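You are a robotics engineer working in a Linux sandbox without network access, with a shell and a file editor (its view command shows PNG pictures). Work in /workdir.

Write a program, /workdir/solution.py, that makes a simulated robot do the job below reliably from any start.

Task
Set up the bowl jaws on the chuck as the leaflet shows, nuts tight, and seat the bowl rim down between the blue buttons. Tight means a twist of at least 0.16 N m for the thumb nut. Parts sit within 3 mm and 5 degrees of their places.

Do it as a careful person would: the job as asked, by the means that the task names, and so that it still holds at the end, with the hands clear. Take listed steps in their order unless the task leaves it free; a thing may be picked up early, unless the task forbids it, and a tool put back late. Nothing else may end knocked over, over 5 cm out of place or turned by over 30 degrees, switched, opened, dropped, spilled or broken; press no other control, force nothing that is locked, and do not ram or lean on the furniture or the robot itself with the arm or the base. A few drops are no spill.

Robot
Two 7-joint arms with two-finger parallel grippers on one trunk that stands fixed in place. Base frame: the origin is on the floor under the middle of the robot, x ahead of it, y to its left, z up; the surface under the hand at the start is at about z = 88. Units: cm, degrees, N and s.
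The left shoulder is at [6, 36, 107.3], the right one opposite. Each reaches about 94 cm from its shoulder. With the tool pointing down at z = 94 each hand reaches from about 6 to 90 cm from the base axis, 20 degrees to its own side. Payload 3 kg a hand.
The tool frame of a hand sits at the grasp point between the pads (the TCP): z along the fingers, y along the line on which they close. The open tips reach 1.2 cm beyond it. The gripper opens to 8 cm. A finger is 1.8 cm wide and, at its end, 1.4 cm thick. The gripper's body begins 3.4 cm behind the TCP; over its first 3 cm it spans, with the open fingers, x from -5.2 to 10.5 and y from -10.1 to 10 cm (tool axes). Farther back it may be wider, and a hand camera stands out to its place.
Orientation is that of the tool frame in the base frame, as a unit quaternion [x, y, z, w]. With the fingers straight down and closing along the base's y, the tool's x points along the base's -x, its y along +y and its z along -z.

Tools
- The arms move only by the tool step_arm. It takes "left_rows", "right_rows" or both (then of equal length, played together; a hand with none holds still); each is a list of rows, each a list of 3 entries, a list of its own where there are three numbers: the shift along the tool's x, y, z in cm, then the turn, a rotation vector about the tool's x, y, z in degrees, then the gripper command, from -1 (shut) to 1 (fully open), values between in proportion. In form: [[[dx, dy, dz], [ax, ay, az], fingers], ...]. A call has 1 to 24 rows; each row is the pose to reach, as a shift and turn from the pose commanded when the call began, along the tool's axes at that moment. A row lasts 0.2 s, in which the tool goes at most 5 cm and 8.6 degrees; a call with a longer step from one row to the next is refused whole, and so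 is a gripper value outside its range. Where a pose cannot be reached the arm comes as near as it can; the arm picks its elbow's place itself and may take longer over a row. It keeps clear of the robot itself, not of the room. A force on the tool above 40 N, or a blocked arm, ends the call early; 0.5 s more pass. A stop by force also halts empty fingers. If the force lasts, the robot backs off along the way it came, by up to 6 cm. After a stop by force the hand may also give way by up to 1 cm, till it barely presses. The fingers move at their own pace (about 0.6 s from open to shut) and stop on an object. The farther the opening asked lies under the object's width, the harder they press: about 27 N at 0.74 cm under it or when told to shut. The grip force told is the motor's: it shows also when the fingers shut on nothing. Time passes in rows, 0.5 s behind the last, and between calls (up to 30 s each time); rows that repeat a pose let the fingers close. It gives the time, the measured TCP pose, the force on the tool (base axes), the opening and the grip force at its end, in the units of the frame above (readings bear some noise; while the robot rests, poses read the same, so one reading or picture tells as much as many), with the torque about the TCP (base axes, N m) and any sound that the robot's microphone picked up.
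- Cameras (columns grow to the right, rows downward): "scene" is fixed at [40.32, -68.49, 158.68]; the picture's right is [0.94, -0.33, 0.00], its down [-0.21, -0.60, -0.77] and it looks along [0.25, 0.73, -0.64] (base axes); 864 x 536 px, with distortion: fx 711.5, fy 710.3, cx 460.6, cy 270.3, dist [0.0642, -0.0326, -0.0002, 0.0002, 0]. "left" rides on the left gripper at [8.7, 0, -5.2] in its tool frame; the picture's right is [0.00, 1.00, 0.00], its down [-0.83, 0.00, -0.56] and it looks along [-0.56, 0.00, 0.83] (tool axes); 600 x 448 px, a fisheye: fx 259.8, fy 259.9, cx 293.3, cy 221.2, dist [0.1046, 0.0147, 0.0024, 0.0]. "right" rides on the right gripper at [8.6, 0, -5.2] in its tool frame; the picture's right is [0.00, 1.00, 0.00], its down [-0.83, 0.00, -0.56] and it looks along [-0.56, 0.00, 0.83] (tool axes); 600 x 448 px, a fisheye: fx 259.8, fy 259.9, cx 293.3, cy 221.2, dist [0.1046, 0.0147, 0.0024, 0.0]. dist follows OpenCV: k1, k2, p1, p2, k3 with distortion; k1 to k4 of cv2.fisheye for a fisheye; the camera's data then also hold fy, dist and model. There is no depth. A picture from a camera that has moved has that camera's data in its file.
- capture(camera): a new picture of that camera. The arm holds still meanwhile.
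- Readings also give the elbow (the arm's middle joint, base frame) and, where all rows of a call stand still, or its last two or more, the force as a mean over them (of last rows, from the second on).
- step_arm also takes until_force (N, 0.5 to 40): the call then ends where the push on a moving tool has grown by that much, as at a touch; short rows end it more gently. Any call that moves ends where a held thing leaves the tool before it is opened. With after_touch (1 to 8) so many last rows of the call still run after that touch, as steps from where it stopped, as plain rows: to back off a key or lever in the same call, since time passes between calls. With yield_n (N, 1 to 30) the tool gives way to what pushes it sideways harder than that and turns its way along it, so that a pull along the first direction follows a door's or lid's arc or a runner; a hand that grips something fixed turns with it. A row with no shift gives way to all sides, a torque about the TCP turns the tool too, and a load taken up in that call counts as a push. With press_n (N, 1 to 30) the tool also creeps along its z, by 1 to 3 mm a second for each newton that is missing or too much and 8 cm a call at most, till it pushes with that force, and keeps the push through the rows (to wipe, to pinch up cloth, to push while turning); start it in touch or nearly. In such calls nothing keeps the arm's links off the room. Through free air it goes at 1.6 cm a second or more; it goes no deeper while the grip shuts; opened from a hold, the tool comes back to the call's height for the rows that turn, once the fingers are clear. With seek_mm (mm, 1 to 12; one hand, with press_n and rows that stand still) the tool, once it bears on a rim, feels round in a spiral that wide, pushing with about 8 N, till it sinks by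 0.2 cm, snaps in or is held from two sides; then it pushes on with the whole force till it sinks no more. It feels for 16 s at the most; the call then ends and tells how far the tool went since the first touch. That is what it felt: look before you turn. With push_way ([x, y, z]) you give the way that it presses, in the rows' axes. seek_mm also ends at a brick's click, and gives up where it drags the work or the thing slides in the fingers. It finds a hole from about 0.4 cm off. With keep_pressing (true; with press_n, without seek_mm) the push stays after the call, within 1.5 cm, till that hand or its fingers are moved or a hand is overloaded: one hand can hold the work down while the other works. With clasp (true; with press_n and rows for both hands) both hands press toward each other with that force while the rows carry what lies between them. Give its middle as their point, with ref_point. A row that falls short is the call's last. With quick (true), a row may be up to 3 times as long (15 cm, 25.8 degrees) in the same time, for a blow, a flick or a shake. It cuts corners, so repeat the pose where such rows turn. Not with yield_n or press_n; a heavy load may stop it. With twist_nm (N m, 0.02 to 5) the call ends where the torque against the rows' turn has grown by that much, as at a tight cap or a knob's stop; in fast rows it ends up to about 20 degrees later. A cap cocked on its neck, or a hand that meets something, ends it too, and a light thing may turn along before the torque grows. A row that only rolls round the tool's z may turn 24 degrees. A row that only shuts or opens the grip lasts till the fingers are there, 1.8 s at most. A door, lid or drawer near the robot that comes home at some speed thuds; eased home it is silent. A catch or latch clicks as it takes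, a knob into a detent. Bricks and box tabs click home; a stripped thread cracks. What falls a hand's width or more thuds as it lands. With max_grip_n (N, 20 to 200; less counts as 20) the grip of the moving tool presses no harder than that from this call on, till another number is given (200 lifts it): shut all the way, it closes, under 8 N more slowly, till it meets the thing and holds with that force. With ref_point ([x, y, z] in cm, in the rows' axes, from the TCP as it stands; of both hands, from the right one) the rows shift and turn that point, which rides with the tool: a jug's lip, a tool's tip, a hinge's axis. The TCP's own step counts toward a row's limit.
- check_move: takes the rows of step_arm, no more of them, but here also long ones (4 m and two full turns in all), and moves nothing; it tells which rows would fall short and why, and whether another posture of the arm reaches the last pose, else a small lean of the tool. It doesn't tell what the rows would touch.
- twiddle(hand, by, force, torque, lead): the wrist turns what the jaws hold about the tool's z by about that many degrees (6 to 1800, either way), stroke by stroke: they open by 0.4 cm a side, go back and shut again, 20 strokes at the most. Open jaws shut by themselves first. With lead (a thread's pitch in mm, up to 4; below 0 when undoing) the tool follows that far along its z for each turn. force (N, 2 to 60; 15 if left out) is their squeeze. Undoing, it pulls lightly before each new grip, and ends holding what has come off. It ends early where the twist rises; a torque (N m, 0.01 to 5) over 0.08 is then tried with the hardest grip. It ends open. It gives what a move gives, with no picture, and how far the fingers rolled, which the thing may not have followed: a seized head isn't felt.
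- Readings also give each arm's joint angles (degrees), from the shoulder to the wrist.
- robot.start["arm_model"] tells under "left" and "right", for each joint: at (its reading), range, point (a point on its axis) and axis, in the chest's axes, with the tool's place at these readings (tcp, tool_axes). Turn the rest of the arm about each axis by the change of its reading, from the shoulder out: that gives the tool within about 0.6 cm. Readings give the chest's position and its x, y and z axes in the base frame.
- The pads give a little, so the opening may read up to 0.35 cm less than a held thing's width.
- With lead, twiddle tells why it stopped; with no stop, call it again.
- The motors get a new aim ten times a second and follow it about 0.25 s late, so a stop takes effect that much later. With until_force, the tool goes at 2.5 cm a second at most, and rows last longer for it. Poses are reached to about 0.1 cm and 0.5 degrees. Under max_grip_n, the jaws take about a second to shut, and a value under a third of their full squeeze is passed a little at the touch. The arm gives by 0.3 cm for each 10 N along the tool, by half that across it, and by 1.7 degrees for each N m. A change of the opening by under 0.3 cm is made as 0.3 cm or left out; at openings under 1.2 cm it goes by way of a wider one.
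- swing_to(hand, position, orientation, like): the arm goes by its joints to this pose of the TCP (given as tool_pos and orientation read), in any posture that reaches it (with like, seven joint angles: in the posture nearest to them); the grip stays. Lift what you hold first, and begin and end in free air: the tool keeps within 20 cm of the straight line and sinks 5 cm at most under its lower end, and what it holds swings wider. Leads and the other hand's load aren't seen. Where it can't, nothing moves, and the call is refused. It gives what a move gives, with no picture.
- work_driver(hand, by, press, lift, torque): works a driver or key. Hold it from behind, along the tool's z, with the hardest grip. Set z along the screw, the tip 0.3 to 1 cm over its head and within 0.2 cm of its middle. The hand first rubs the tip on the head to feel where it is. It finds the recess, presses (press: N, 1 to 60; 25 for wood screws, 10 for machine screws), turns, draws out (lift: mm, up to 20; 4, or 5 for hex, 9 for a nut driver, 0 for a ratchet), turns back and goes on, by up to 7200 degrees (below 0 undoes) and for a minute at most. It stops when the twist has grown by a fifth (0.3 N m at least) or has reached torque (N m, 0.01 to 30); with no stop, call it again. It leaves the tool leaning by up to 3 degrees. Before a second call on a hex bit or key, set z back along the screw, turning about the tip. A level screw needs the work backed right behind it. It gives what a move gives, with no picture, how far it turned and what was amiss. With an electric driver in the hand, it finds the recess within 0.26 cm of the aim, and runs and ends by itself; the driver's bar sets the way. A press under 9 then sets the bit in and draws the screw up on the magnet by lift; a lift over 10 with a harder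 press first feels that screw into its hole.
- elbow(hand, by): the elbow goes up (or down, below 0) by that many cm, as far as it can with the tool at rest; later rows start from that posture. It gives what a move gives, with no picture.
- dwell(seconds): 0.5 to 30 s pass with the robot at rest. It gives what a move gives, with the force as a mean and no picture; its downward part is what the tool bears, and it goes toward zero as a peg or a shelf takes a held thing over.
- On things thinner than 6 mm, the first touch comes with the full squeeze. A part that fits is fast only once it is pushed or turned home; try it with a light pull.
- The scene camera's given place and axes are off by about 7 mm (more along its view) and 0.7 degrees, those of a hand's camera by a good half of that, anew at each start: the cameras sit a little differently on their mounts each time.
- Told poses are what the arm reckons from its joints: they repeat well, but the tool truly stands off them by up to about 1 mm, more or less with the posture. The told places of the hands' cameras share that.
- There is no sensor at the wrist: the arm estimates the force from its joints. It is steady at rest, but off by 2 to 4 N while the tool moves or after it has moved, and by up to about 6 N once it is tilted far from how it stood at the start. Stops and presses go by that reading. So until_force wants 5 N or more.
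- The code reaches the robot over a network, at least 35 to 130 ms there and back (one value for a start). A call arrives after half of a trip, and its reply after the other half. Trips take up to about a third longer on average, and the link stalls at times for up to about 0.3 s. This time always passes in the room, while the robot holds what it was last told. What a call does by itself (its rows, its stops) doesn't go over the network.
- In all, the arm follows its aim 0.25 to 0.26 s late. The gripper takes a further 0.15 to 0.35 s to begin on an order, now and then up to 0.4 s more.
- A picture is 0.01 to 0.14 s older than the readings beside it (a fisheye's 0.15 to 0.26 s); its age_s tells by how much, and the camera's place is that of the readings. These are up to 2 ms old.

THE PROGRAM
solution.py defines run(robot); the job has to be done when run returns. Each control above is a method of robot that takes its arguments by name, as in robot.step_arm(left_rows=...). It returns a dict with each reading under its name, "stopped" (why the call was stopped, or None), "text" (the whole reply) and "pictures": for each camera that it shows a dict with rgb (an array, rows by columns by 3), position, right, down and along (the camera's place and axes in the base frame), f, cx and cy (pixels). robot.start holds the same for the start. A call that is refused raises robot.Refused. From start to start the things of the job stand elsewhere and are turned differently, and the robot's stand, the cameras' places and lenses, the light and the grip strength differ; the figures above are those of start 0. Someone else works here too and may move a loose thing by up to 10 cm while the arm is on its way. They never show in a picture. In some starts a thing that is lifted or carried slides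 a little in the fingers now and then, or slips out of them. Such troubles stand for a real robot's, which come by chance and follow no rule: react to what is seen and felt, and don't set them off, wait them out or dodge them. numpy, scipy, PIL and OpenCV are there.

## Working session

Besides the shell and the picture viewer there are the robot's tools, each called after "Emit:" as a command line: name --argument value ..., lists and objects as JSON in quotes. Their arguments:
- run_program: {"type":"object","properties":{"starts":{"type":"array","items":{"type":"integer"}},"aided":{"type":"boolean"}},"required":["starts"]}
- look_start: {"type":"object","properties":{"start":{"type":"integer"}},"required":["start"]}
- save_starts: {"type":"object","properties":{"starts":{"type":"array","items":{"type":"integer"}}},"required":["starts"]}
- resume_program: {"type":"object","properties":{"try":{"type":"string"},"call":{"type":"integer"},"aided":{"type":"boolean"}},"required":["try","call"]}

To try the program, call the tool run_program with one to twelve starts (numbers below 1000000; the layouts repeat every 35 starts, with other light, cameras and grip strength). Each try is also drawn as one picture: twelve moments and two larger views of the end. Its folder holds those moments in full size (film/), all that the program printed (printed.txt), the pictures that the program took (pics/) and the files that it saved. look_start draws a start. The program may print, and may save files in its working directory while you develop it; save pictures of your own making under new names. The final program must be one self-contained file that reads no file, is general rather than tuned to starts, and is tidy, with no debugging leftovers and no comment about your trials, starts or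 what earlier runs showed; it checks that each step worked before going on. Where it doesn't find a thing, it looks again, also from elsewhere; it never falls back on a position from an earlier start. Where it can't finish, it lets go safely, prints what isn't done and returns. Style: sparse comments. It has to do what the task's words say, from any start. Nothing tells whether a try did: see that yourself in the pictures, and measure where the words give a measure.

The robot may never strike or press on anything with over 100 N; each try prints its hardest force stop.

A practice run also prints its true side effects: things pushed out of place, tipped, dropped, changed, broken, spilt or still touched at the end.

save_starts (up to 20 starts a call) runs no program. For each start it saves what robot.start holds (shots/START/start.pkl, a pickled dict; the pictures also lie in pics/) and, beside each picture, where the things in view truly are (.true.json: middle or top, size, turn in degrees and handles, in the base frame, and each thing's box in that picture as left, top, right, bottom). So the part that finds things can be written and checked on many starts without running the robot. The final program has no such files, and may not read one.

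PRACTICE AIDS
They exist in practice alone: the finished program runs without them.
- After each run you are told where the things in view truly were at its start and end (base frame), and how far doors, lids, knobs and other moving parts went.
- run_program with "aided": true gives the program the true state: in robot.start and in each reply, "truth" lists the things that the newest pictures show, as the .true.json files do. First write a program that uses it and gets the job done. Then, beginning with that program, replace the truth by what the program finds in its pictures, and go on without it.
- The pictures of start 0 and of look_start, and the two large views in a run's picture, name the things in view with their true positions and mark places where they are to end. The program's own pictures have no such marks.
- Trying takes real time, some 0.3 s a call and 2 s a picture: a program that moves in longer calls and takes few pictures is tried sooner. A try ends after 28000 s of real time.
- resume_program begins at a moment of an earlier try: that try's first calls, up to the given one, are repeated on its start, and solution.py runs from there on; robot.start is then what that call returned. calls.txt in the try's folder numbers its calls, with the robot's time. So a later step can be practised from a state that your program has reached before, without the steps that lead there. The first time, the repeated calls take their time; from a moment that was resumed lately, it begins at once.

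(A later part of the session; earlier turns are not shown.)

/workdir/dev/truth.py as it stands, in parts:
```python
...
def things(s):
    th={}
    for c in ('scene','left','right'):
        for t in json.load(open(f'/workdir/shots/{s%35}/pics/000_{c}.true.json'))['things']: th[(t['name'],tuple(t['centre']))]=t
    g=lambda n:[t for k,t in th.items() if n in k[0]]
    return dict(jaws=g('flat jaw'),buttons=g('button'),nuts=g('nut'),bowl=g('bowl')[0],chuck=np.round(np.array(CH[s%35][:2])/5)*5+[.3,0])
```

View /workdir/tmp/s.png

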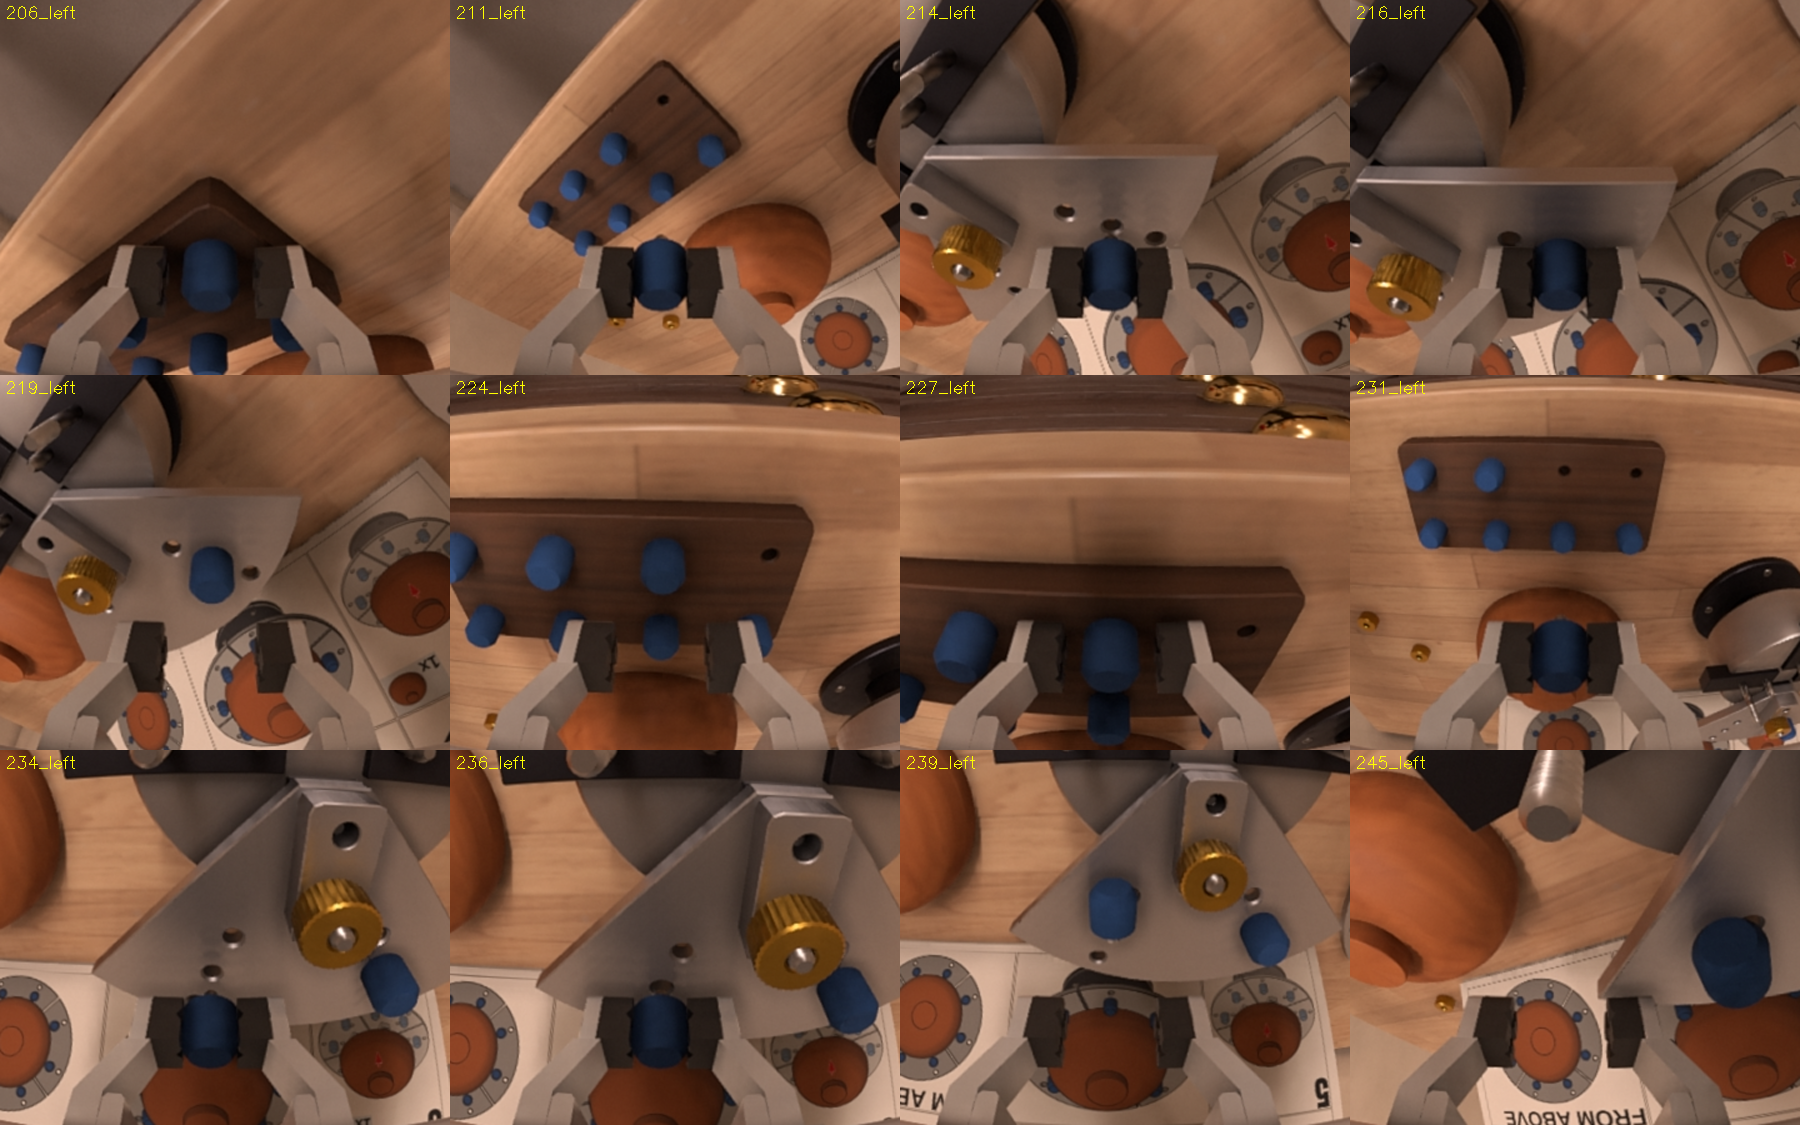

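```bash
cd /workdir; ls; ls runs dev tmp; cat dev/geo.py dev/mot.py
```

```text
dev
pics
runs
shots
solution.py
start0
tmp
dev:
__pycache__
ba.py
edge.py
geo.py
mot.py
sheet.py
truth.py

runs:
002_start1
004_start0
005_start0
006_start0
007_start0
008_start0
009_start0
010_start0
011_start0
012_start0
013_start0
014_start0
015_start0
016_start0

tmp:
a.py
chucks.pkl
l.png
m.png
mont.py
mont2.py
s.png
tab.py
xl0.npy
import numpy as np, cv2, json, pickle
from scipy.spatial.transform import Rotation as Rot
class Cam:
    def __init__(s,p):
        s.rgb=p.get('rgb'); s.p=np.array(p['position'],float)
        R=np.array([p['right'],p['down'],p['along']],float).T
        u,_,v=np.linalg.svd(R); s.R=u@v
        s.K=np.array([[p['f'],0,p['cx']],[0,p.get('fy',p['f']),p['cy']],[0,0,1.]])
        s.d=np.array(p['dist'],float); s.fish=p['model']=='fisheye'
    def proj(s,P):
        P=np.asarray(P,float); sh=P.shape[:-1]
        q=(P.reshape(-1,3)-s.p)@s.R
        if s.fish:
            r=np.hypot(q[:,0],q[:,1])+1e-12; t=np.arctan2(r,q[:,2]); t2=t*t
            td=t*(1+t2*(s.d[0]+t2*(s.d[1]+t2*(s.d[2]+t2*s.d[3]))))
            uv=q[:,:2]*(td/r)[:,None]*[s.K[0,0],s.K[1,1]]+s.K[:2,2]
        else:
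            uv=cv2.projectPoints(q,np.zeros(3),np.zeros(3),s.K,s.d)[0][:,0]
        return uv.reshape(sh+(2,))
    def ray(s,uv):
        uv=np.asarray(uv,float); sh=uv.shape[:-1]; uv=uv.reshape(-1,2)
        if s.fish:
            m=(uv-s.K[:2,2])/[s.K[0,0],s.K[1,1]]; td=np.hypot(*m.T)+1e-12; t=td.copy()
            for _ in range(8):
                t2=t*t
                t-=(t*(1+t2*(s.d[0]+t2*(s.d[1]+t2*s.d[2])))-td)/(1+t2*(3*s.d[0]+t2*(5*s.d[1]+7*t2*s.d[2])))
            q=np.c_[m/td[:,None]*np.sin(t)[:,None],np.cos(t)]
        else:
            m=cv2.undistortPoints(uv[:,None],s.K,s.d)[:,0]; q=np.c_[m,np.ones(len(m))]; q/=np.linalg.norm(q,axis=1)[:,None]
        return (q@s.R.T).reshape(sh+(3,))
    def onz(s,uv,z):
        r=s.ray(uv); return s.p+r*((z-s.p[2])/r[...,2])[...,None]
    def ortho(s,c,z,half,res):
        n=int(2*half/res); a=(np.arange(n)-(n-1)/2)*res
        X=c[0]-a[:,None]+0*a[None]; Y=c[1]-a[None]+0*a[:,None]
        uv=s.proj(np.dstack([X,Y,X*0+z])).astype(np.float32)
        return cv2.remap(s.rgb,uv[...,0],uv[...,1],cv2.INTER_CUBIC)
def tri(cams,uvs):
    A=np.zeros((3,3)); b=np.zeros(3)
    for c,uv in zip(cams,uvs):
        r=c.ray(uv); M=np.eye(3)-np.outer(r,r); A+=M; b+=M@c.p
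    return np.linalg.solve(A,b)
def loadpic(path):
    p=json.load(open(path[:-4]+'.json')); p['rgb']=cv2.imread(path)[:,:,::-1].copy(); return Cam(p)
def start(s): return pickle.load(open(f'/workdir/shots/{s}/start.pkl','rb'))
def save(n,im): cv2.imwrite(n,np.ascontiguousarray(im[:,:,::-1]))
import numpy as np
from scipy.spatial.transform import Rotation as Rot
def down(yaw=0.,tilt=0.):
    return (Rot.from_euler('z',yaw,degrees=True)*Rot.from_euler('y',180+tilt,degrees=True)).as_matrix()
class Arm:
    def __init__(s,robot,name):
        s.r=robot; s.n=name; s.last=robot.start; s.g=min(1,s.last[name+'_width']/4-1); s.sync()
    def sync(s):
        s.p=s.pos(); s.R=s.rot()
    def pos(s): return np.array(s.last[s.n+'_tool_pos'],float)
    def rot(s): return Rot.from_quat(s.last[s.n+'_orientation']).as_matrix()
    def rows(s,poses,**kw):
        rows=[[(s.R.T@(p-s.p)).tolist(),Rot.from_matrix(s.R.T@R).as_rotvec(degrees=True).tolist(),float(g)] for p,R,g in poses]
        s.last=s.r.step_arm(**{s.n+'_rows':rows},**kw)
        s.p,s.R,s.g=poses[-1]
        if s.last['stopped']: s.sync()
        return s.last
    def go(s,p=None,R=None,g=None,v=4.,w=8.,hold=0,**kw):
        p=s.p if p is None else np.array(p,float); R=s.R if R is None else R; g=s.g if g is None else g
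        rv=Rot.from_matrix(s.R.T@R).as_rotvec()
        n=max(1,int(np.ceil(max(np.linalg.norm(p-s.p)/v,np.degrees(np.linalg.norm(rv))/w))))
        poses=[(s.p+(p-s.p)*k/n,s.R@Rot.from_rotvec(rv*k/n).as_matrix(),g) for k in range(1,n+1)]
        poses+=[poses[-1]]*hold
        for i in range(0,len(poses),24):
            r=s.rows(poses[i:i+24],**kw)
            if r['stopped']: break
        return r
    def cap(s):
        c=s.r.capture(camera=s.n); s.capreply=c; s.last={**s.last,**c}; return s.last['pictures'][s.n]
def rep(A,tag=''):
    r=A.last; n=A.n
    print(tag,'t',r['time'],'p',r[n+'_tool_pos'],'F',r[n+'_wrist_force'],'M',r[n+'_moment'],'w',r[n+'_width'],'g',r[n+'_grip_force'],'j7',r[n+'_joint angles'][6],'stop:',r['stopped'])
    ex=[l for l in r['text'].split('\n') if not l.startswith(('time','left','right','chest','pictures'))]
    if ex: print('   ',ex)
def truth(r,name):
    t=r.get('truth'); t=t['things'] if isinstance(t,dict) else t
    print([(a['centre'],a['yaw'],a['tilt']) for a in t if name in a['name']])
def W(w): return w/4-1
def near(r,name,P):
    t=r.get('truth'); t=t['things'] if isinstance(t,dict) else t
    t=min([a for a in t if name in a['name']],key=lambda a:np.linalg.norm(np.array(a['centre'][:2])-P[:2])); print('  true',name,t['centre'],t['yaw'],t['tilt']); return t['centre'][:2]
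def u(a): return np.array([np.cos(np.radians(a)),np.sin(np.radians(a))])
```

```bash
cd /workdir; cat dev/ba.py dev/edge.py dev/sheet.py dev/truth.py; cat solution.py
```

```text
from geo import *
from scipy.optimize import least_squares
import copy,glob
def corrected(c,x):
    c=copy.copy(c); c.p=c.p+c.R@x[:3]; c.R=c.R@Rot.from_rotvec(np.radians(x[3:6])).as_matrix(); return c
def matches(cams,z=88.,ctr=(72,20),half=32,res=0.06):
    sift=cv2.SIFT_create(4000,contrastThreshold=0.008); F=[]
    for c in cams:
        im=cv2.cvtColor(c.ortho(ctr,z,half,res),cv2.COLOR_RGB2GRAY); n=im.shape[0]
        k,d=sift.detectAndCompute(im,None); q=np.array([a.pt for a in k])
        P=np.c_[ctr[0]-(q[:,1]-(n-1)/2)*res,ctr[1]-(q[:,0]-(n-1)/2)*res,np.full(len(q),z)]
        uv=c.proj(P); ok=(uv[:,1]>3)&(uv[:,1]<285)&(np.hypot(uv[:,0]-293,uv[:,1]-221)<290)&(np.array([a.size for a in k])<25)
        F.append((uv[ok],d[ok],P[ok]))
    M=[]
    for i in range(len(cams)):
        for j in range(i):
            if len(F[i][1])<2 or len(F[j][1])<2: continue
            for a,b in cv2.BFMatcher().knnMatch(F[i][1],F[j][1],k=2):
                if a.distance<0.7*b.distance and np.linalg.norm(F[i][2][a.queryIdx]-F[j][2][a.trainIdx])<1.5: M.append((i,j,*F[i][0][a.queryIdx],*F[j][0][a.trainIdx]))
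    return np.array(M)
def solve(cams,M):
    I=M[:,0].astype(int); J=M[:,1].astype(int)
    c0=cams[0]; ra=c0.ray(M[:,2:4])@c0.R; rb=c0.ray(M[:,4:6])@c0.R
    def f(x):
        C=[corrected(c,x) for c in cams]; Rs=np.array([c.R for c in C]); ps=np.array([c.p for c in C])
        a=np.einsum('nij,nj->ni',Rs[I],ra); b=np.einsum('nij,nj->ni',Rs[J],rb); t=ps[J]-ps[I]
        n=np.cross(t,a); m=np.cross(t,b)
        return np.r_[(n*b).sum(1)/np.sqrt((n*n).sum(1)+(m*m).sum(1))*260,x/np.array([.3,.3,.3,.4,.4,.4])*.3]
    r=least_squares(f,np.zeros(6),loss='cauchy',f_scale=.4)
    return r.x,r.fun
if __name__=='__main__':
    fs=sorted(glob.glob('/workdir/runs/004_start0/pics/*left.png'))[1:]
    cams=[loadpic(f) for f in fs]; M=matches(cams); print(len(M))
    x,r=solve(cams,M); print(x.round(3),np.median(abs(r))); np.save('/workdir/tmp/xl0.npy',x)
    C=[corrected(c,x) for c in cams]
    Z=np.array([tri([C[int(m[0])],C[int(m[1])]],[m[2:4],m[4:6]])[2] for m in M if np.linalg.norm(C[int(m[0])].p-C[int(m[1])].p)>8])
    print(np.histogram(Z,np.arange(87,90.6,.1)))
from ba import *
def seg(a,b,step=.3,trim=.15):
    a=np.array(a,float); b=np.array(b,float); return a,b
def line(a,b,n):
    a=np.array(a,float); b=np.array(b,float); t=((np.arange(n)+.5)/n)[:,None]
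    return np.c_[a+(b-a)*t,np.tile((b-a)/np.linalg.norm(b-a),(n,1))]
def arc(c,r,n,a0=0,a1=360):
    t=np.radians(a0+(a1-a0)*(np.arange(n)+.5)/n); z=0*t
    return np.c_[c[0]+r*np.cos(t),c[1]+r*np.sin(t),c[2]+z,-np.sin(t),np.cos(t),z]
def place(E,x,y,z,yaw):
    R=Rot.from_euler('z',yaw,degrees=True).as_matrix(); return np.c_[E[:,:3]@R.T+[x,y,z],E[:,3:]@R.T]
def search(c,E,rad,thr=4):
    if not hasattr(c,'f32'): c.f32=cv2.GaussianBlur(c.rgb.astype(np.float32),(0,0),.6)
    uv=c.proj(E[:,:3]); t=c.proj(E[:,:3]+.01*E[:,3:])-uv; t/=np.linalg.norm(t,axis=1)[:,None]+1e-12; n=np.c_[t[:,1],-t[:,0]]
    s=np.arange(-rad-1,rad+1.01,.25); pr=0
    for k in (-1,0,1):
        q=(uv[:,None]+k*t[:,None]+s[None,:,None]*n[:,None]).astype(np.float32)
        pr=pr+cv2.remap(c.f32,q[...,0],q[...,1],cv2.INTER_CUBIC)/3
    g=np.linalg.norm(pr[:,4:]-pr[:,:-4],axis=2); s=s[2:-2]
    w=g*np.exp(-.5*(s/(rad*1.0))**2); pk=(g[:,1:-1]>=g[:,:-2])&(g[:,1:-1]>=g[:,2:])
    i=np.argmax(w[:,1:-1]*pk,1)+1; a=np.arange(len(E)); g0,g1,g2=g[a,i-1],g[a,i],g[a,i+1]
    d=s[i]+.25*np.clip(.5*(g0-g2)/(g0-2*g1+g2-1e-9),-1,1)
    ok=pk[a,i-1]&(g1>thr)&(uv[:,1]>4)&(uv[:,1]<c.rgb.shape[0]-4)&(uv[:,0]>4)&(uv[:,0]<c.rgb.shape[1]-4)
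    if c.fish: ok&=(np.hypot(uv[:,0]-293,uv[:,1]-221)<300)&(uv[:,1]<370)&~((uv[:,1]>288)&((abs(uv[:,0]-140)<65)|(abs(uv[:,0]-450)<75)))
    return uv+d[:,None]*n,n,ok
def fit(model,x0,cams,rads=(6,4,3,2,2),prior=None,camf=None):
    x=np.array(x0,float); camf=camf or (lambda c,x,i:c)
    for rad in rads:
        for c in cams: c.f32=cv2.GaussianBlur(c.rgb.astype(np.float32),(0,0),.6)
        S=[search(camf(c,x,i),model(x,camf(c,x,i)),rad) for i,c in enumerate(cams)]
        def f(x):
            out=[]
            for i,(c,(q,n,ok)) in enumerate(zip(cams,S)):
                c=camf(c,x,i); out.append(((c.proj(model(x,c)[ok,:3])-q[ok])*n[ok]).sum(1))
            return np.concatenate(out+([prior(x)] if prior else []))
        r=least_squares(f,x,loss='cauchy',f_scale=rad/5,max_nfev=12); x=r.x
    return x,r.fun
def draw(c,E,scale=4,pad=15):
    uv=c.proj(E[:,:3]); lo=np.maximum(uv.min(0)-pad,0).astype(int); hi=np.minimum(uv.max(0)+pad,c.rgb.shape[1::-1]).astype(int)
    if scale>20: scale=scale/max(hi-lo)
    im=cv2.resize(c.rgb[lo[1]:hi[1],lo[0]:hi[0]],None,fx=scale,fy=scale,interpolation=cv2.INTER_CUBIC)
    for p in (uv-lo+.5)*scale-.5: cv2.circle(im,tuple(np.round(p).astype(int).tolist()),1,(0,255,0),-1)
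    return im
def tile(ims,cols):
    h=max(i.shape[0] for i in ims); w=max(i.shape[1] for i in ims)
    ims=[cv2.copyMakeBorder(i,0,h-i.shape[0],0,w-i.shape[1],0) for i in ims]
    while len(ims)%cols: ims.append(ims[0]*0)
    return np.vstack([np.hstack(ims[i:i+cols]) for i in range(0,len(ims),cols)])
import sys,cv2,numpy as np,glob,os
def sheet(files,out,cols=3,scale=1.,crop=None):
    ims=[]
    for f in files:
        im=cv2.imread(f)
        if crop: im=im[crop[1]:crop[3],crop[0]:crop[2]]
        im=cv2.resize(im,None,fx=scale,fy=scale,interpolation=cv2.INTER_CUBIC if scale>1 else cv2.INTER_AREA)
        cv2.putText(im,os.path.basename(f)[:-4],(5,18),0,0.55,(0,255,255),1); ims.append(im)
    h=max(i.shape[0] for i in ims); w=max(i.shape[1] for i in ims)
    ims=[cv2.copyMakeBorder(i,0,h-i.shape[0],0,w-i.shape[1],0) for i in ims]
    while len(ims)%cols: ims.append(ims[0]*0)
    cv2.imwrite(out,np.vstack([np.hstack(ims[i:i+cols]) for i in range(0,len(ims),cols)]))
if __name__=='__main__':
    import argparse
    a=argparse.ArgumentParser(); a.add_argument('files',nargs='+'); a.add_argument('-o',default='/workdir/tmp/s.png'); a.add_argument('-c',type=int,default=3); a.add_argument('-s',type=float,default=1); a.add_argument('--crop',type=int,nargs=4)
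    a=a.parse_args(); sheet(a.files,a.o,a.c,a.s,a.crop)
import json,pickle,numpy as np
CH=pickle.load(open('/workdir/tmp/chucks.pkl','rb'))
def things(s):
    th={}
    for c in ('scene','left','right'):
        for t in json.load(open(f'/workdir/shots/{s%35}/pics/000_{c}.true.json'))['things']: th[(t['name'],tuple(t['centre']))]=t
    g=lambda n:[t for k,t in th.items() if n in k[0]]
    return dict(jaws=g('flat jaw'),buttons=g('button'),nuts=g('nut'),bowl=g('bowl')[0],chuck=np.round(np.array(CH[s%35][:2])/5)*5+[.3,0])
import sys,time; sys.path.insert(0,'/workdir/dev')
from mot import *
def run(robot):
    L=Arm(robot,'left'); R=Arm(robot,'right')
    C=np.array([70.56,9.954])
    L.go([60,10,108],down(0),g=W(3))
    def job(P,hole,off,yaw,tilt,seek):
        Rm=down(yaw,tilt); z=Rm[:,2]
        def T(p): return np.array(p)-.5*z
        zc=89.5+.3+.7*np.cos(np.radians(tilt))+.9*abs(np.sin(np.radians(tilt)))
        L.go([*L.p[:2],106]); L.go(R=down(yaw/2,0)); L.go(T([*P,104]),Rm,g=W(3)); L.go(T([*P,95]),hold=1); L.cap(); P=near(L.last,'button',P)
        L.go(T([*P,zc]),v=1.5,hold=1); L.cap(); L.go(g=-1); rep(L,'grip'); L.go(T([*P,zc+1.5]),v=.5); rep(L,'pull'); L.go(T([*P,103]),v=2); L.cap()
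        H=hole+off; dz=97.7-89.5
        r=L.go(T([*H,103]),v=2); rep(L,'carry'); assert r['left_width']>1
        L.go(T([*H,zc+dz+1.2]),v=2,hold=1); L.cap(); near(L.last,'button',H)
        way=(Rm.T@[0,0,-1]).tolist()
        if seek: L.rows([(L.p,L.R,-1)]*3,press_n=10,seek_mm=4,push_way=way)
        else: L.rows([(L.p,L.R,-1)]*10,press_n=10,push_way=way)
        rep(L,'press'); print('   dz',L.pos()[2]-T([*H,zc+dz])[2]); L.cap(); near(L.last,'button',H); L.sync()
        L.go(g=W(3)); L.go(L.p+[0,0,4],v=2); L.cap(); near(L.last,'button',H)
    job([56,-3.9],C+8.6*u(22.5),np.array([0,0]),-45,0,False)
    job([55.9,-8.7],C+8.6*u(-22.5),np.array([.15,0]),0,0,False)
    job([60.8,-4.1],C+10.4*u(22.5),np.array([0.2,.2]),-160,-35,True)
    L.go([*L.p[:2],110]); L.go([60,40,112],down(-80)); 
    P=[75.4,-10.3]
    R.go([*P,108],down(0),g=1); R.go([*P,100],hold=1); R.cap(); P=near(R.last,'bowl',P); R.go([*P,95.55],v=1.5,hold=1); R.cap(); R.go(g=-1); rep(R,'bowl'); R.go([*P,100],v=1.5,hold=2); rep(R,'bowl up'); R.cap(); near(R.last,'bowl',P)
```

View /workdir/start0/pics/000_scene.png

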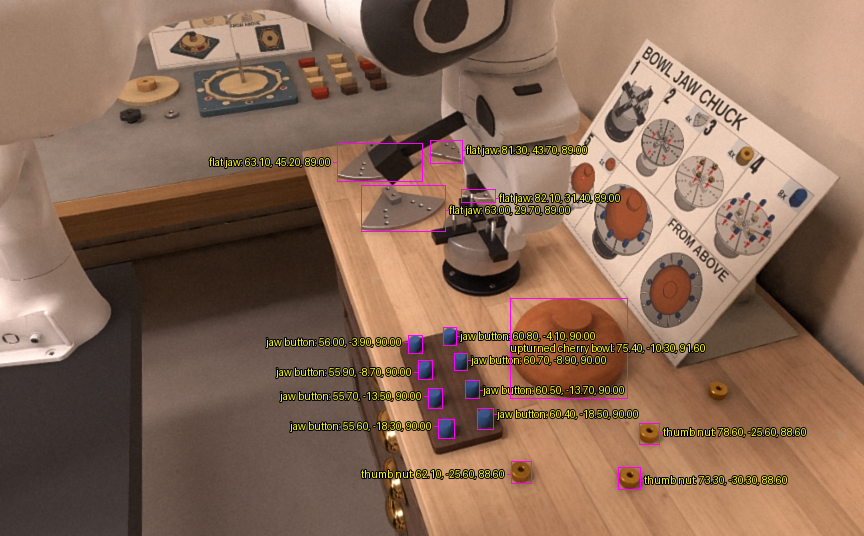

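```bash
cd /workdir/dev; python -c "
from truth import *
for s in range(35):
    t=things(s); print(s,t['chuck'],'bowl',t['bowl']['centre'][:2],t['bowl']['size'],'J',[(j['centre'][0],j['centre'][1],round(j['yaw'])) for j in t['jaws']],'N',[tuple(n['centre'][:2]) for n in t['nuts']],len(t['buttons']))
"; ls ../runs/004_start0/pics | grep png | tr '\n' ' '
```

```text
0 [70.3 10. ] bowl [75.4, -10.3] [15.3, 15.3, 7.2] J [(63.1, 45.2, -90), (63.0, 29.7, -79), (81.3, 43.7, 93), (82.1, 31.4, -90)] N [(62.1, -25.6), (73.3, -30.3), (78.6, -25.6)] 8
1 [70.3 -5. ] bowl [76.3, -30.4] [15.3, 15.3, 7.2] J [(64.0, 29.2, -92), (61.3, 15.4, -90), (88.2, 30.2, -95), (88.7, 13.0, -81)] N [(64.6, -42.9), (71.8, -43.5), (79.4, -43.5)] 8
2 [70.3 10. ] bowl [77.1, -13.6] [15.3, 15.3, 7.2] J [(63.1, 45.2, -90), (65.0, 26.7, 173), (81.3, 46.3, -91), (84.2, 31.6, -68)] N [(55.7, -21.9), (74.0, -28.0), (78.5, -26.5)] 8
3 [70.3 10. ] bowl [75.9, -8.8] [15.3, 15.3, 7.2] J [(61.3, 46.4, -80), (58.1, 27.3, -2), (81.6, 45.3, -95), (88.9, 32.2, -87)] N [(63.3, -27.1), (64.6, -22.2), (74.2, -24.5)] 8
4 [70.3  5. ] bowl [75.7, -15.0] [15.3, 15.3, 7.2] J [(61.8, 42.7, -91), (61.2, 27.0, -91), (87.7, 41.1, -100), (79.3, 26.8, -84)] N [(68.4, -30.1), (76.7, -37.7), (72.8, -29.7)] 8
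5 [70.3  5. ] bowl [75.9, -13.6] [15.3, 15.3, 7.2] J [(60.8, 40.1, -91), (62.7, 20.2, -91), (85.8, 41.7, -84), (87.5, 27.7, 96)] N [(78.8, -25.7), (60.2, -28.5), (65.0, -28.9)] 8
6 [75.3  5. ] bowl [82.3, -15.0] [15.3, 15.3, 7.2] J [(67.1, 41.3, -68), (67.3, 24.7, -104), (87.1, 40.0, -94), (91.2, 26.6, -96)] N [(66.0, -30.1), (78.0, -36.2), (84.2, -32.6)] 8
7 [70.3  5. ] bowl [76.0, -17.3] [15.3, 15.3, 7.2] J [(62.7, 42.4, -87), (62.5, 23.1, -57), (81.8, 40.3, -92), (85.2, 25.3, -88)] N [(70.0, -35.8), (64.0, -32.0), (90.9, -29.0)] 8
8 [70.3 10. ] bowl [72.7, -10.9] [15.3, 15.3, 7.2] J [(60.5, 45.6, -93), (63.6, 30.9, -77), (85.2, 46.6, -179), (83.4, 30.9, -93)] N [(56.5, -20.3), (72.4, -23.4), (78.1, -25.2)] 8
9 [70.3  5. ] bowl [75.7, -18.5] [15.3, 15.3, 7.2] J [(63.9, 39.3, -87), (62.5, 19.4, -96), (86.3, 40.2, -101), (83.8, 23.1, -84)] N [(68.1, -31.6), (70.2, -36.3), (77.1, -36.4)] 8
10 [70.3 10. ] bowl [76.2, -5.7] [15.3, 15.3, 7.2] J [(62.0, 45.6, -90), (62.7, 30.8, -84), (87.2, 46.2, -90), (85.3, 33.7, -89)] N [(60.7, -16.0), (69.9, -20.3), (76.9, -24.1)] 8
11 [75.3 -5. ] bowl [81.2, -26.1] [15.3, 15.3, 7.2] J [(65.7, 30.3, -88), (68.2, 12.0, -103), (86.1, 31.0, -85), (89.2, 10.4, -96)] N [(65.7, -45.0), (76.7, -42.4), (81.5, -37.8)] 8
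12 [70.3  5. ] bowl [76.8, -18.3] [15.3, 15.3, 7.2] J [(64.3, 39.0, -92), (62.9, 21.5, -102), (83.9, 42.7, -91), (83.8, 29.4, -91)] N [(61.1, -35.2), (73.4, -36.1), (81.7, -35.4)] 8
13 [70.3  5. ] bowl [73.7, -11.6] [15.3, 15.3, 7.2] J [(62.3, 42.1, -86), (62.5, 25.2, 35), (81.4, 42.5, -87), (82.5, 27.5, -107)] N [(71.3, -35.3), (73.6, -24.1), (68.7, -28.2)] 8
14 [70.3  5. ] bowl [77.1, -19.0] [15.3, 15.3, 7.2] J [(63.1, 41.9, -96), (62.2, 26.3, -115), (90.6, 41.7, -91), (82.8, 25.9, -95)] N [(67.1, -35.6), (60.7, -34.4), (66.9, -30.3)] 8
15 [75.3 15. ] bowl [80.6, -10.1] [15.3, 15.3, 7.2] J [(65.5, 50.6, -87), (68.4, 30.8, -75), (92.1, 51.4, -91), (94.3, 37.1, -95)] N [(69.3, -17.3), (66.3, -24.0), (73.9, -22.3)] 8
16 [70.3  0. ] bowl [77.0, -21.2] [15.3, 15.3, 7.2] J [(63.3, 36.3, -85), (62.8, 13.7, -78), (84.4, 36.8, -90), (88.0, 19.1, -104)] N [(56.6, -33.5), (57.8, -39.2), (77.6, -36.9)] 8
17 [70.3  5. ] bowl [74.9, -16.5] [15.3, 15.3, 7.2] J [(63.3, 38.7, -92), (64.2, 23.9, -91), (88.0, 40.6, -99), (90.4, 24.9, -91)] N [(63.1, -33.5), (61.4, -28.4), (74.7, -32.7)] 8
18 [70.3 15. ] bowl [75.4, -9.5] [15.3, 15.3, 7.2] J [(64.0, 52.9, -92), (62.2, 38.4, -81), (84.9, 51.2, -102), (84.8, 37.4, -93)] N [(56.3, -21.4), (70.5, -24.4), (78.7, -25.5)] 8
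19 [70.3  5. ] bowl [77.1, -19.0] [15.3, 15.3, 7.2] J [(61.1, 40.4, -92), (62.3, 24.4, 119), (93.2, 39.2, -90), (82.6, 25.6, -96)] N [(55.2, -26.3), (62.3, -30.1), (66.6, -35.1)] 8
20 [70.3  5. ] bowl [76.4, -14.0] [15.3, 15.3, 7.2] J [(63.0, 40.8, -80), (62.3, 24.8, -68), (91.9, 40.2, -80), (82.1, 26.4, -90)] N [(72.6, -36.7), (63.6, -35.9), (76.0, -31.2)] 8
21 [70.3 -5. ] bowl [76.6, -28.8] [15.3, 15.3, 7.2] J [(61.1, 30.6, -98), (63.2, 14.6, -98), (89.1, 30.7, -104), (91.1, 15.4, -95)] N [(68.2, -40.4), (74.0, -46.3), (72.2, -40.2)] 8
22 [70.3  0. ] bowl [75.4, -20.3] [15.3, 15.3, 7.2] J [(63.3, 35.8, -104), (61.4, 20.7, -87), (83.9, 36.3, -81), (80.2, 21.6, -88)] N [(62.3, -36.4), (67.6, -33.1), (71.5, -41.4)] 8
23 [70.3 -5. ] bowl [76.5, -20.9] [15.3, 15.3, 7.2] J [(63.6, 31.1, -92), (61.6, 15.9, -104), (84.4, 32.1, -92), (89.7, 12.6, -92)] N [(62.5, -41.6), (76.4, -36.0), (87.7, -42.9)] 8
24 [70.3  0. ] bowl [76.2, -17.9] [15.3, 15.3, 7.2] J [(63.5, 35.5, -105), (63.2, 17.9, -105), (91.5, 35.8, -76), (82.1, 21.3, -88)] N [(67.6, -35.4), (63.0, -39.2), (83.4, -32.2)] 8
25 [70.3  5. ] bowl [77.5, -19.5] [15.3, 15.3, 7.2] J [(63.6, 39.9, -99), (64.1, 21.3, 88), (85.3, 40.5, -98), (87.4, 27.2, -90)] N [(60.8, -28.3), (70.4, -34.7), (77.8, -33.4)] 8
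26 [70.3  5. ] bowl [76.0, -16.2] [15.3, 15.3, 7.2] J [(61.6, 40.7, -94), (62.9, 22.7, -114), (89.2, 39.5, -98), (83.4, 23.9, -105)] N [(62.3, -35.0), (69.5, -35.1), (67.2, -29.6)] 8
27 [70.3 15. ] bowl [73.4, -8.9] [15.3, 15.3, 7.2] J [(61.0, 50.3, -95), (62.7, 30.8, -100), (83.0, 51.2, -100), (87.8, 35.3, -95)] N [(65.1, -26.0), (71.3, -24.0), (79.3, -25.5)] 8
28 [70.3  0. ] bowl [74.1, -18.4] [15.3, 15.3, 7.2] J [(64.2, 34.5, -88), (63.6, 16.6, -74), (89.0, 37.4, -85), (83.4, 21.6, -88)] N [(54.8, -36.1), (65.1, -40.1), (67.4, -31.6)] 8
29 [70.3  5. ] bowl [77.1, -16.6] [15.3, 15.3, 7.2] J [(62.0, 39.9, -91), (61.2, 24.5, -99), (80.4, 40.4, -79), (85.5, 25.2, -81)] N [(61.7, -30.9), (73.7, -29.0), (91.8, -30.7)] 8
30 [70.3 15. ] bowl [77.5, -2.5] [15.3, 15.3, 7.2] J [(63.5, 51.6, -84), (62.7, 32.7, -180), (84.7, 49.6, -88), (82.4, 35.7, -87)] N [(68.1, -21.0), (75.6, -17.6), (76.6, -24.7)] 8
31 [70.3  5. ] bowl [77.1, -19.0] [15.3, 15.3, 7.2] J [(63.1, 40.8, -89), (62.2, 20.2, -62), (83.6, 41.9, -116), (88.0, 26.4, -87)] N [(63.9, -31.5), (68.0, -36.4), (69.3, -30.9)] 8
32 [70.3 10. ] bowl [73.3, -8.7] [15.3, 15.3, 7.2] J [(63.0, 45.7, -92), (61.4, 33.4, -89), (81.4, 44.5, -80), (85.5, 30.6, -85)] N [(64.4, -29.4), (81.2, -21.6), (79.5, -30.8)] 8
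33 [70.3  5. ] bowl [77.1, -11.1] [15.3, 15.3, 7.2] J [(64.2, 39.8, -90), (63.8, 25.6, -80), (93.0, 39.8, -80), (82.1, 26.4, -90)] N [(72.2, -23.5), (70.9, -30.6), (73.3, -36.8)] 8
34 [70.3 10. ] bowl [76.0, -10.4] [15.3, 15.3, 7.2] J [(62.1, 44.7, -100), (63.7, 28.2, -93), (89.3, 46.3, -77), (90.7, 28.5, -82)] N [(76.1, -31.2), (69.5, -28.5), (70.7, -24.0)] 8
000_left.png 000_right.png 000_scene.png 003_left.png 005_left.png 008_left.png 010_left.png 012_left.png 014_left.png 017_left.png 019_left.png 021_left.png 024_left.png 026_left.png 028_right.png 031_right.png 033_right.png 035_right.png 037_right.png 040_right.png 042_right.png 
```

```bash
cd /workdir; python dev/sheet.py shots/0/pics/000_left.png shots/0/pics/000_right.png shots/6/pics/000_left.png shots/6/pics/000_right.png shots/15/pics/000_left.png shots/15/pics/000_right.png -c 2 -s 1
```

```text
(no output)
```

View /workdir/tmp/s.png

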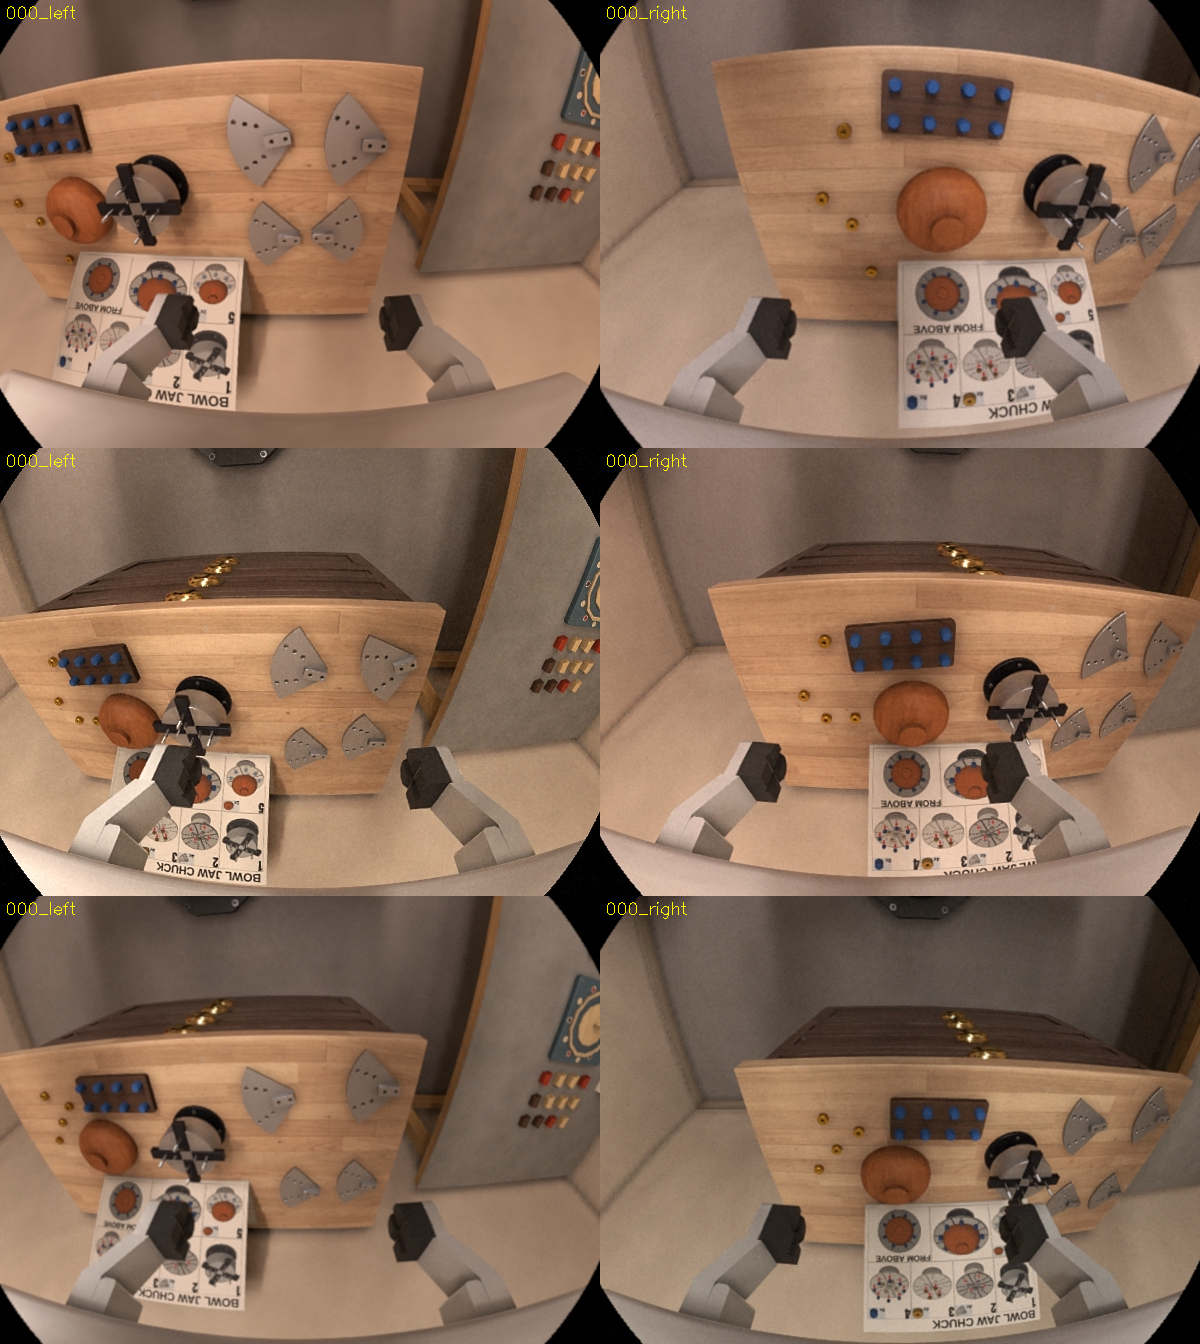

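```bash
cd /workdir; P=runs/004_start0/pics; python dev/sheet.py $P/003_left.png $P/005_left.png $P/008_left.png $P/010_left.png $P/012_left.png $P/014_left.png $P/017_left.png $P/019_left.png $P/028_right.png $P/031_right.png $P/033_right.png $P/035_right.png -c 3 -s 0.85; ls runs/005_start0/pics runs/013_start0/pics runs/016_start0/pics | grep -v json | tr '\n' ' '
```

```text
runs/005_start0/pics: 000_left.png 000_right.png 000_scene.png 003_left.png 006_left.png 008_left.png 010_left.png 014_left.png 016_left.png 018_left.png 022_left.png  runs/013_start0/pics: 069_left.png 071_left.png 073_left.png 080_left.png 088_left.png 095_left.png 103_left.png 110_left.png 117_left.png 124_left.png 131_left.png 138_left.png 145_left.png 152_left.png 159_left.png 165_left.png 172_left.png  runs/016_start0/pics: 204_left.png 206_left.png 211_left.png 214_left.png 216_left.png 219_left.png 224_left.png 227_left.png 231_left.png 234_left.png 236_left.png 239_left.png 245_left.png 247_left.png 251_left.png 
```

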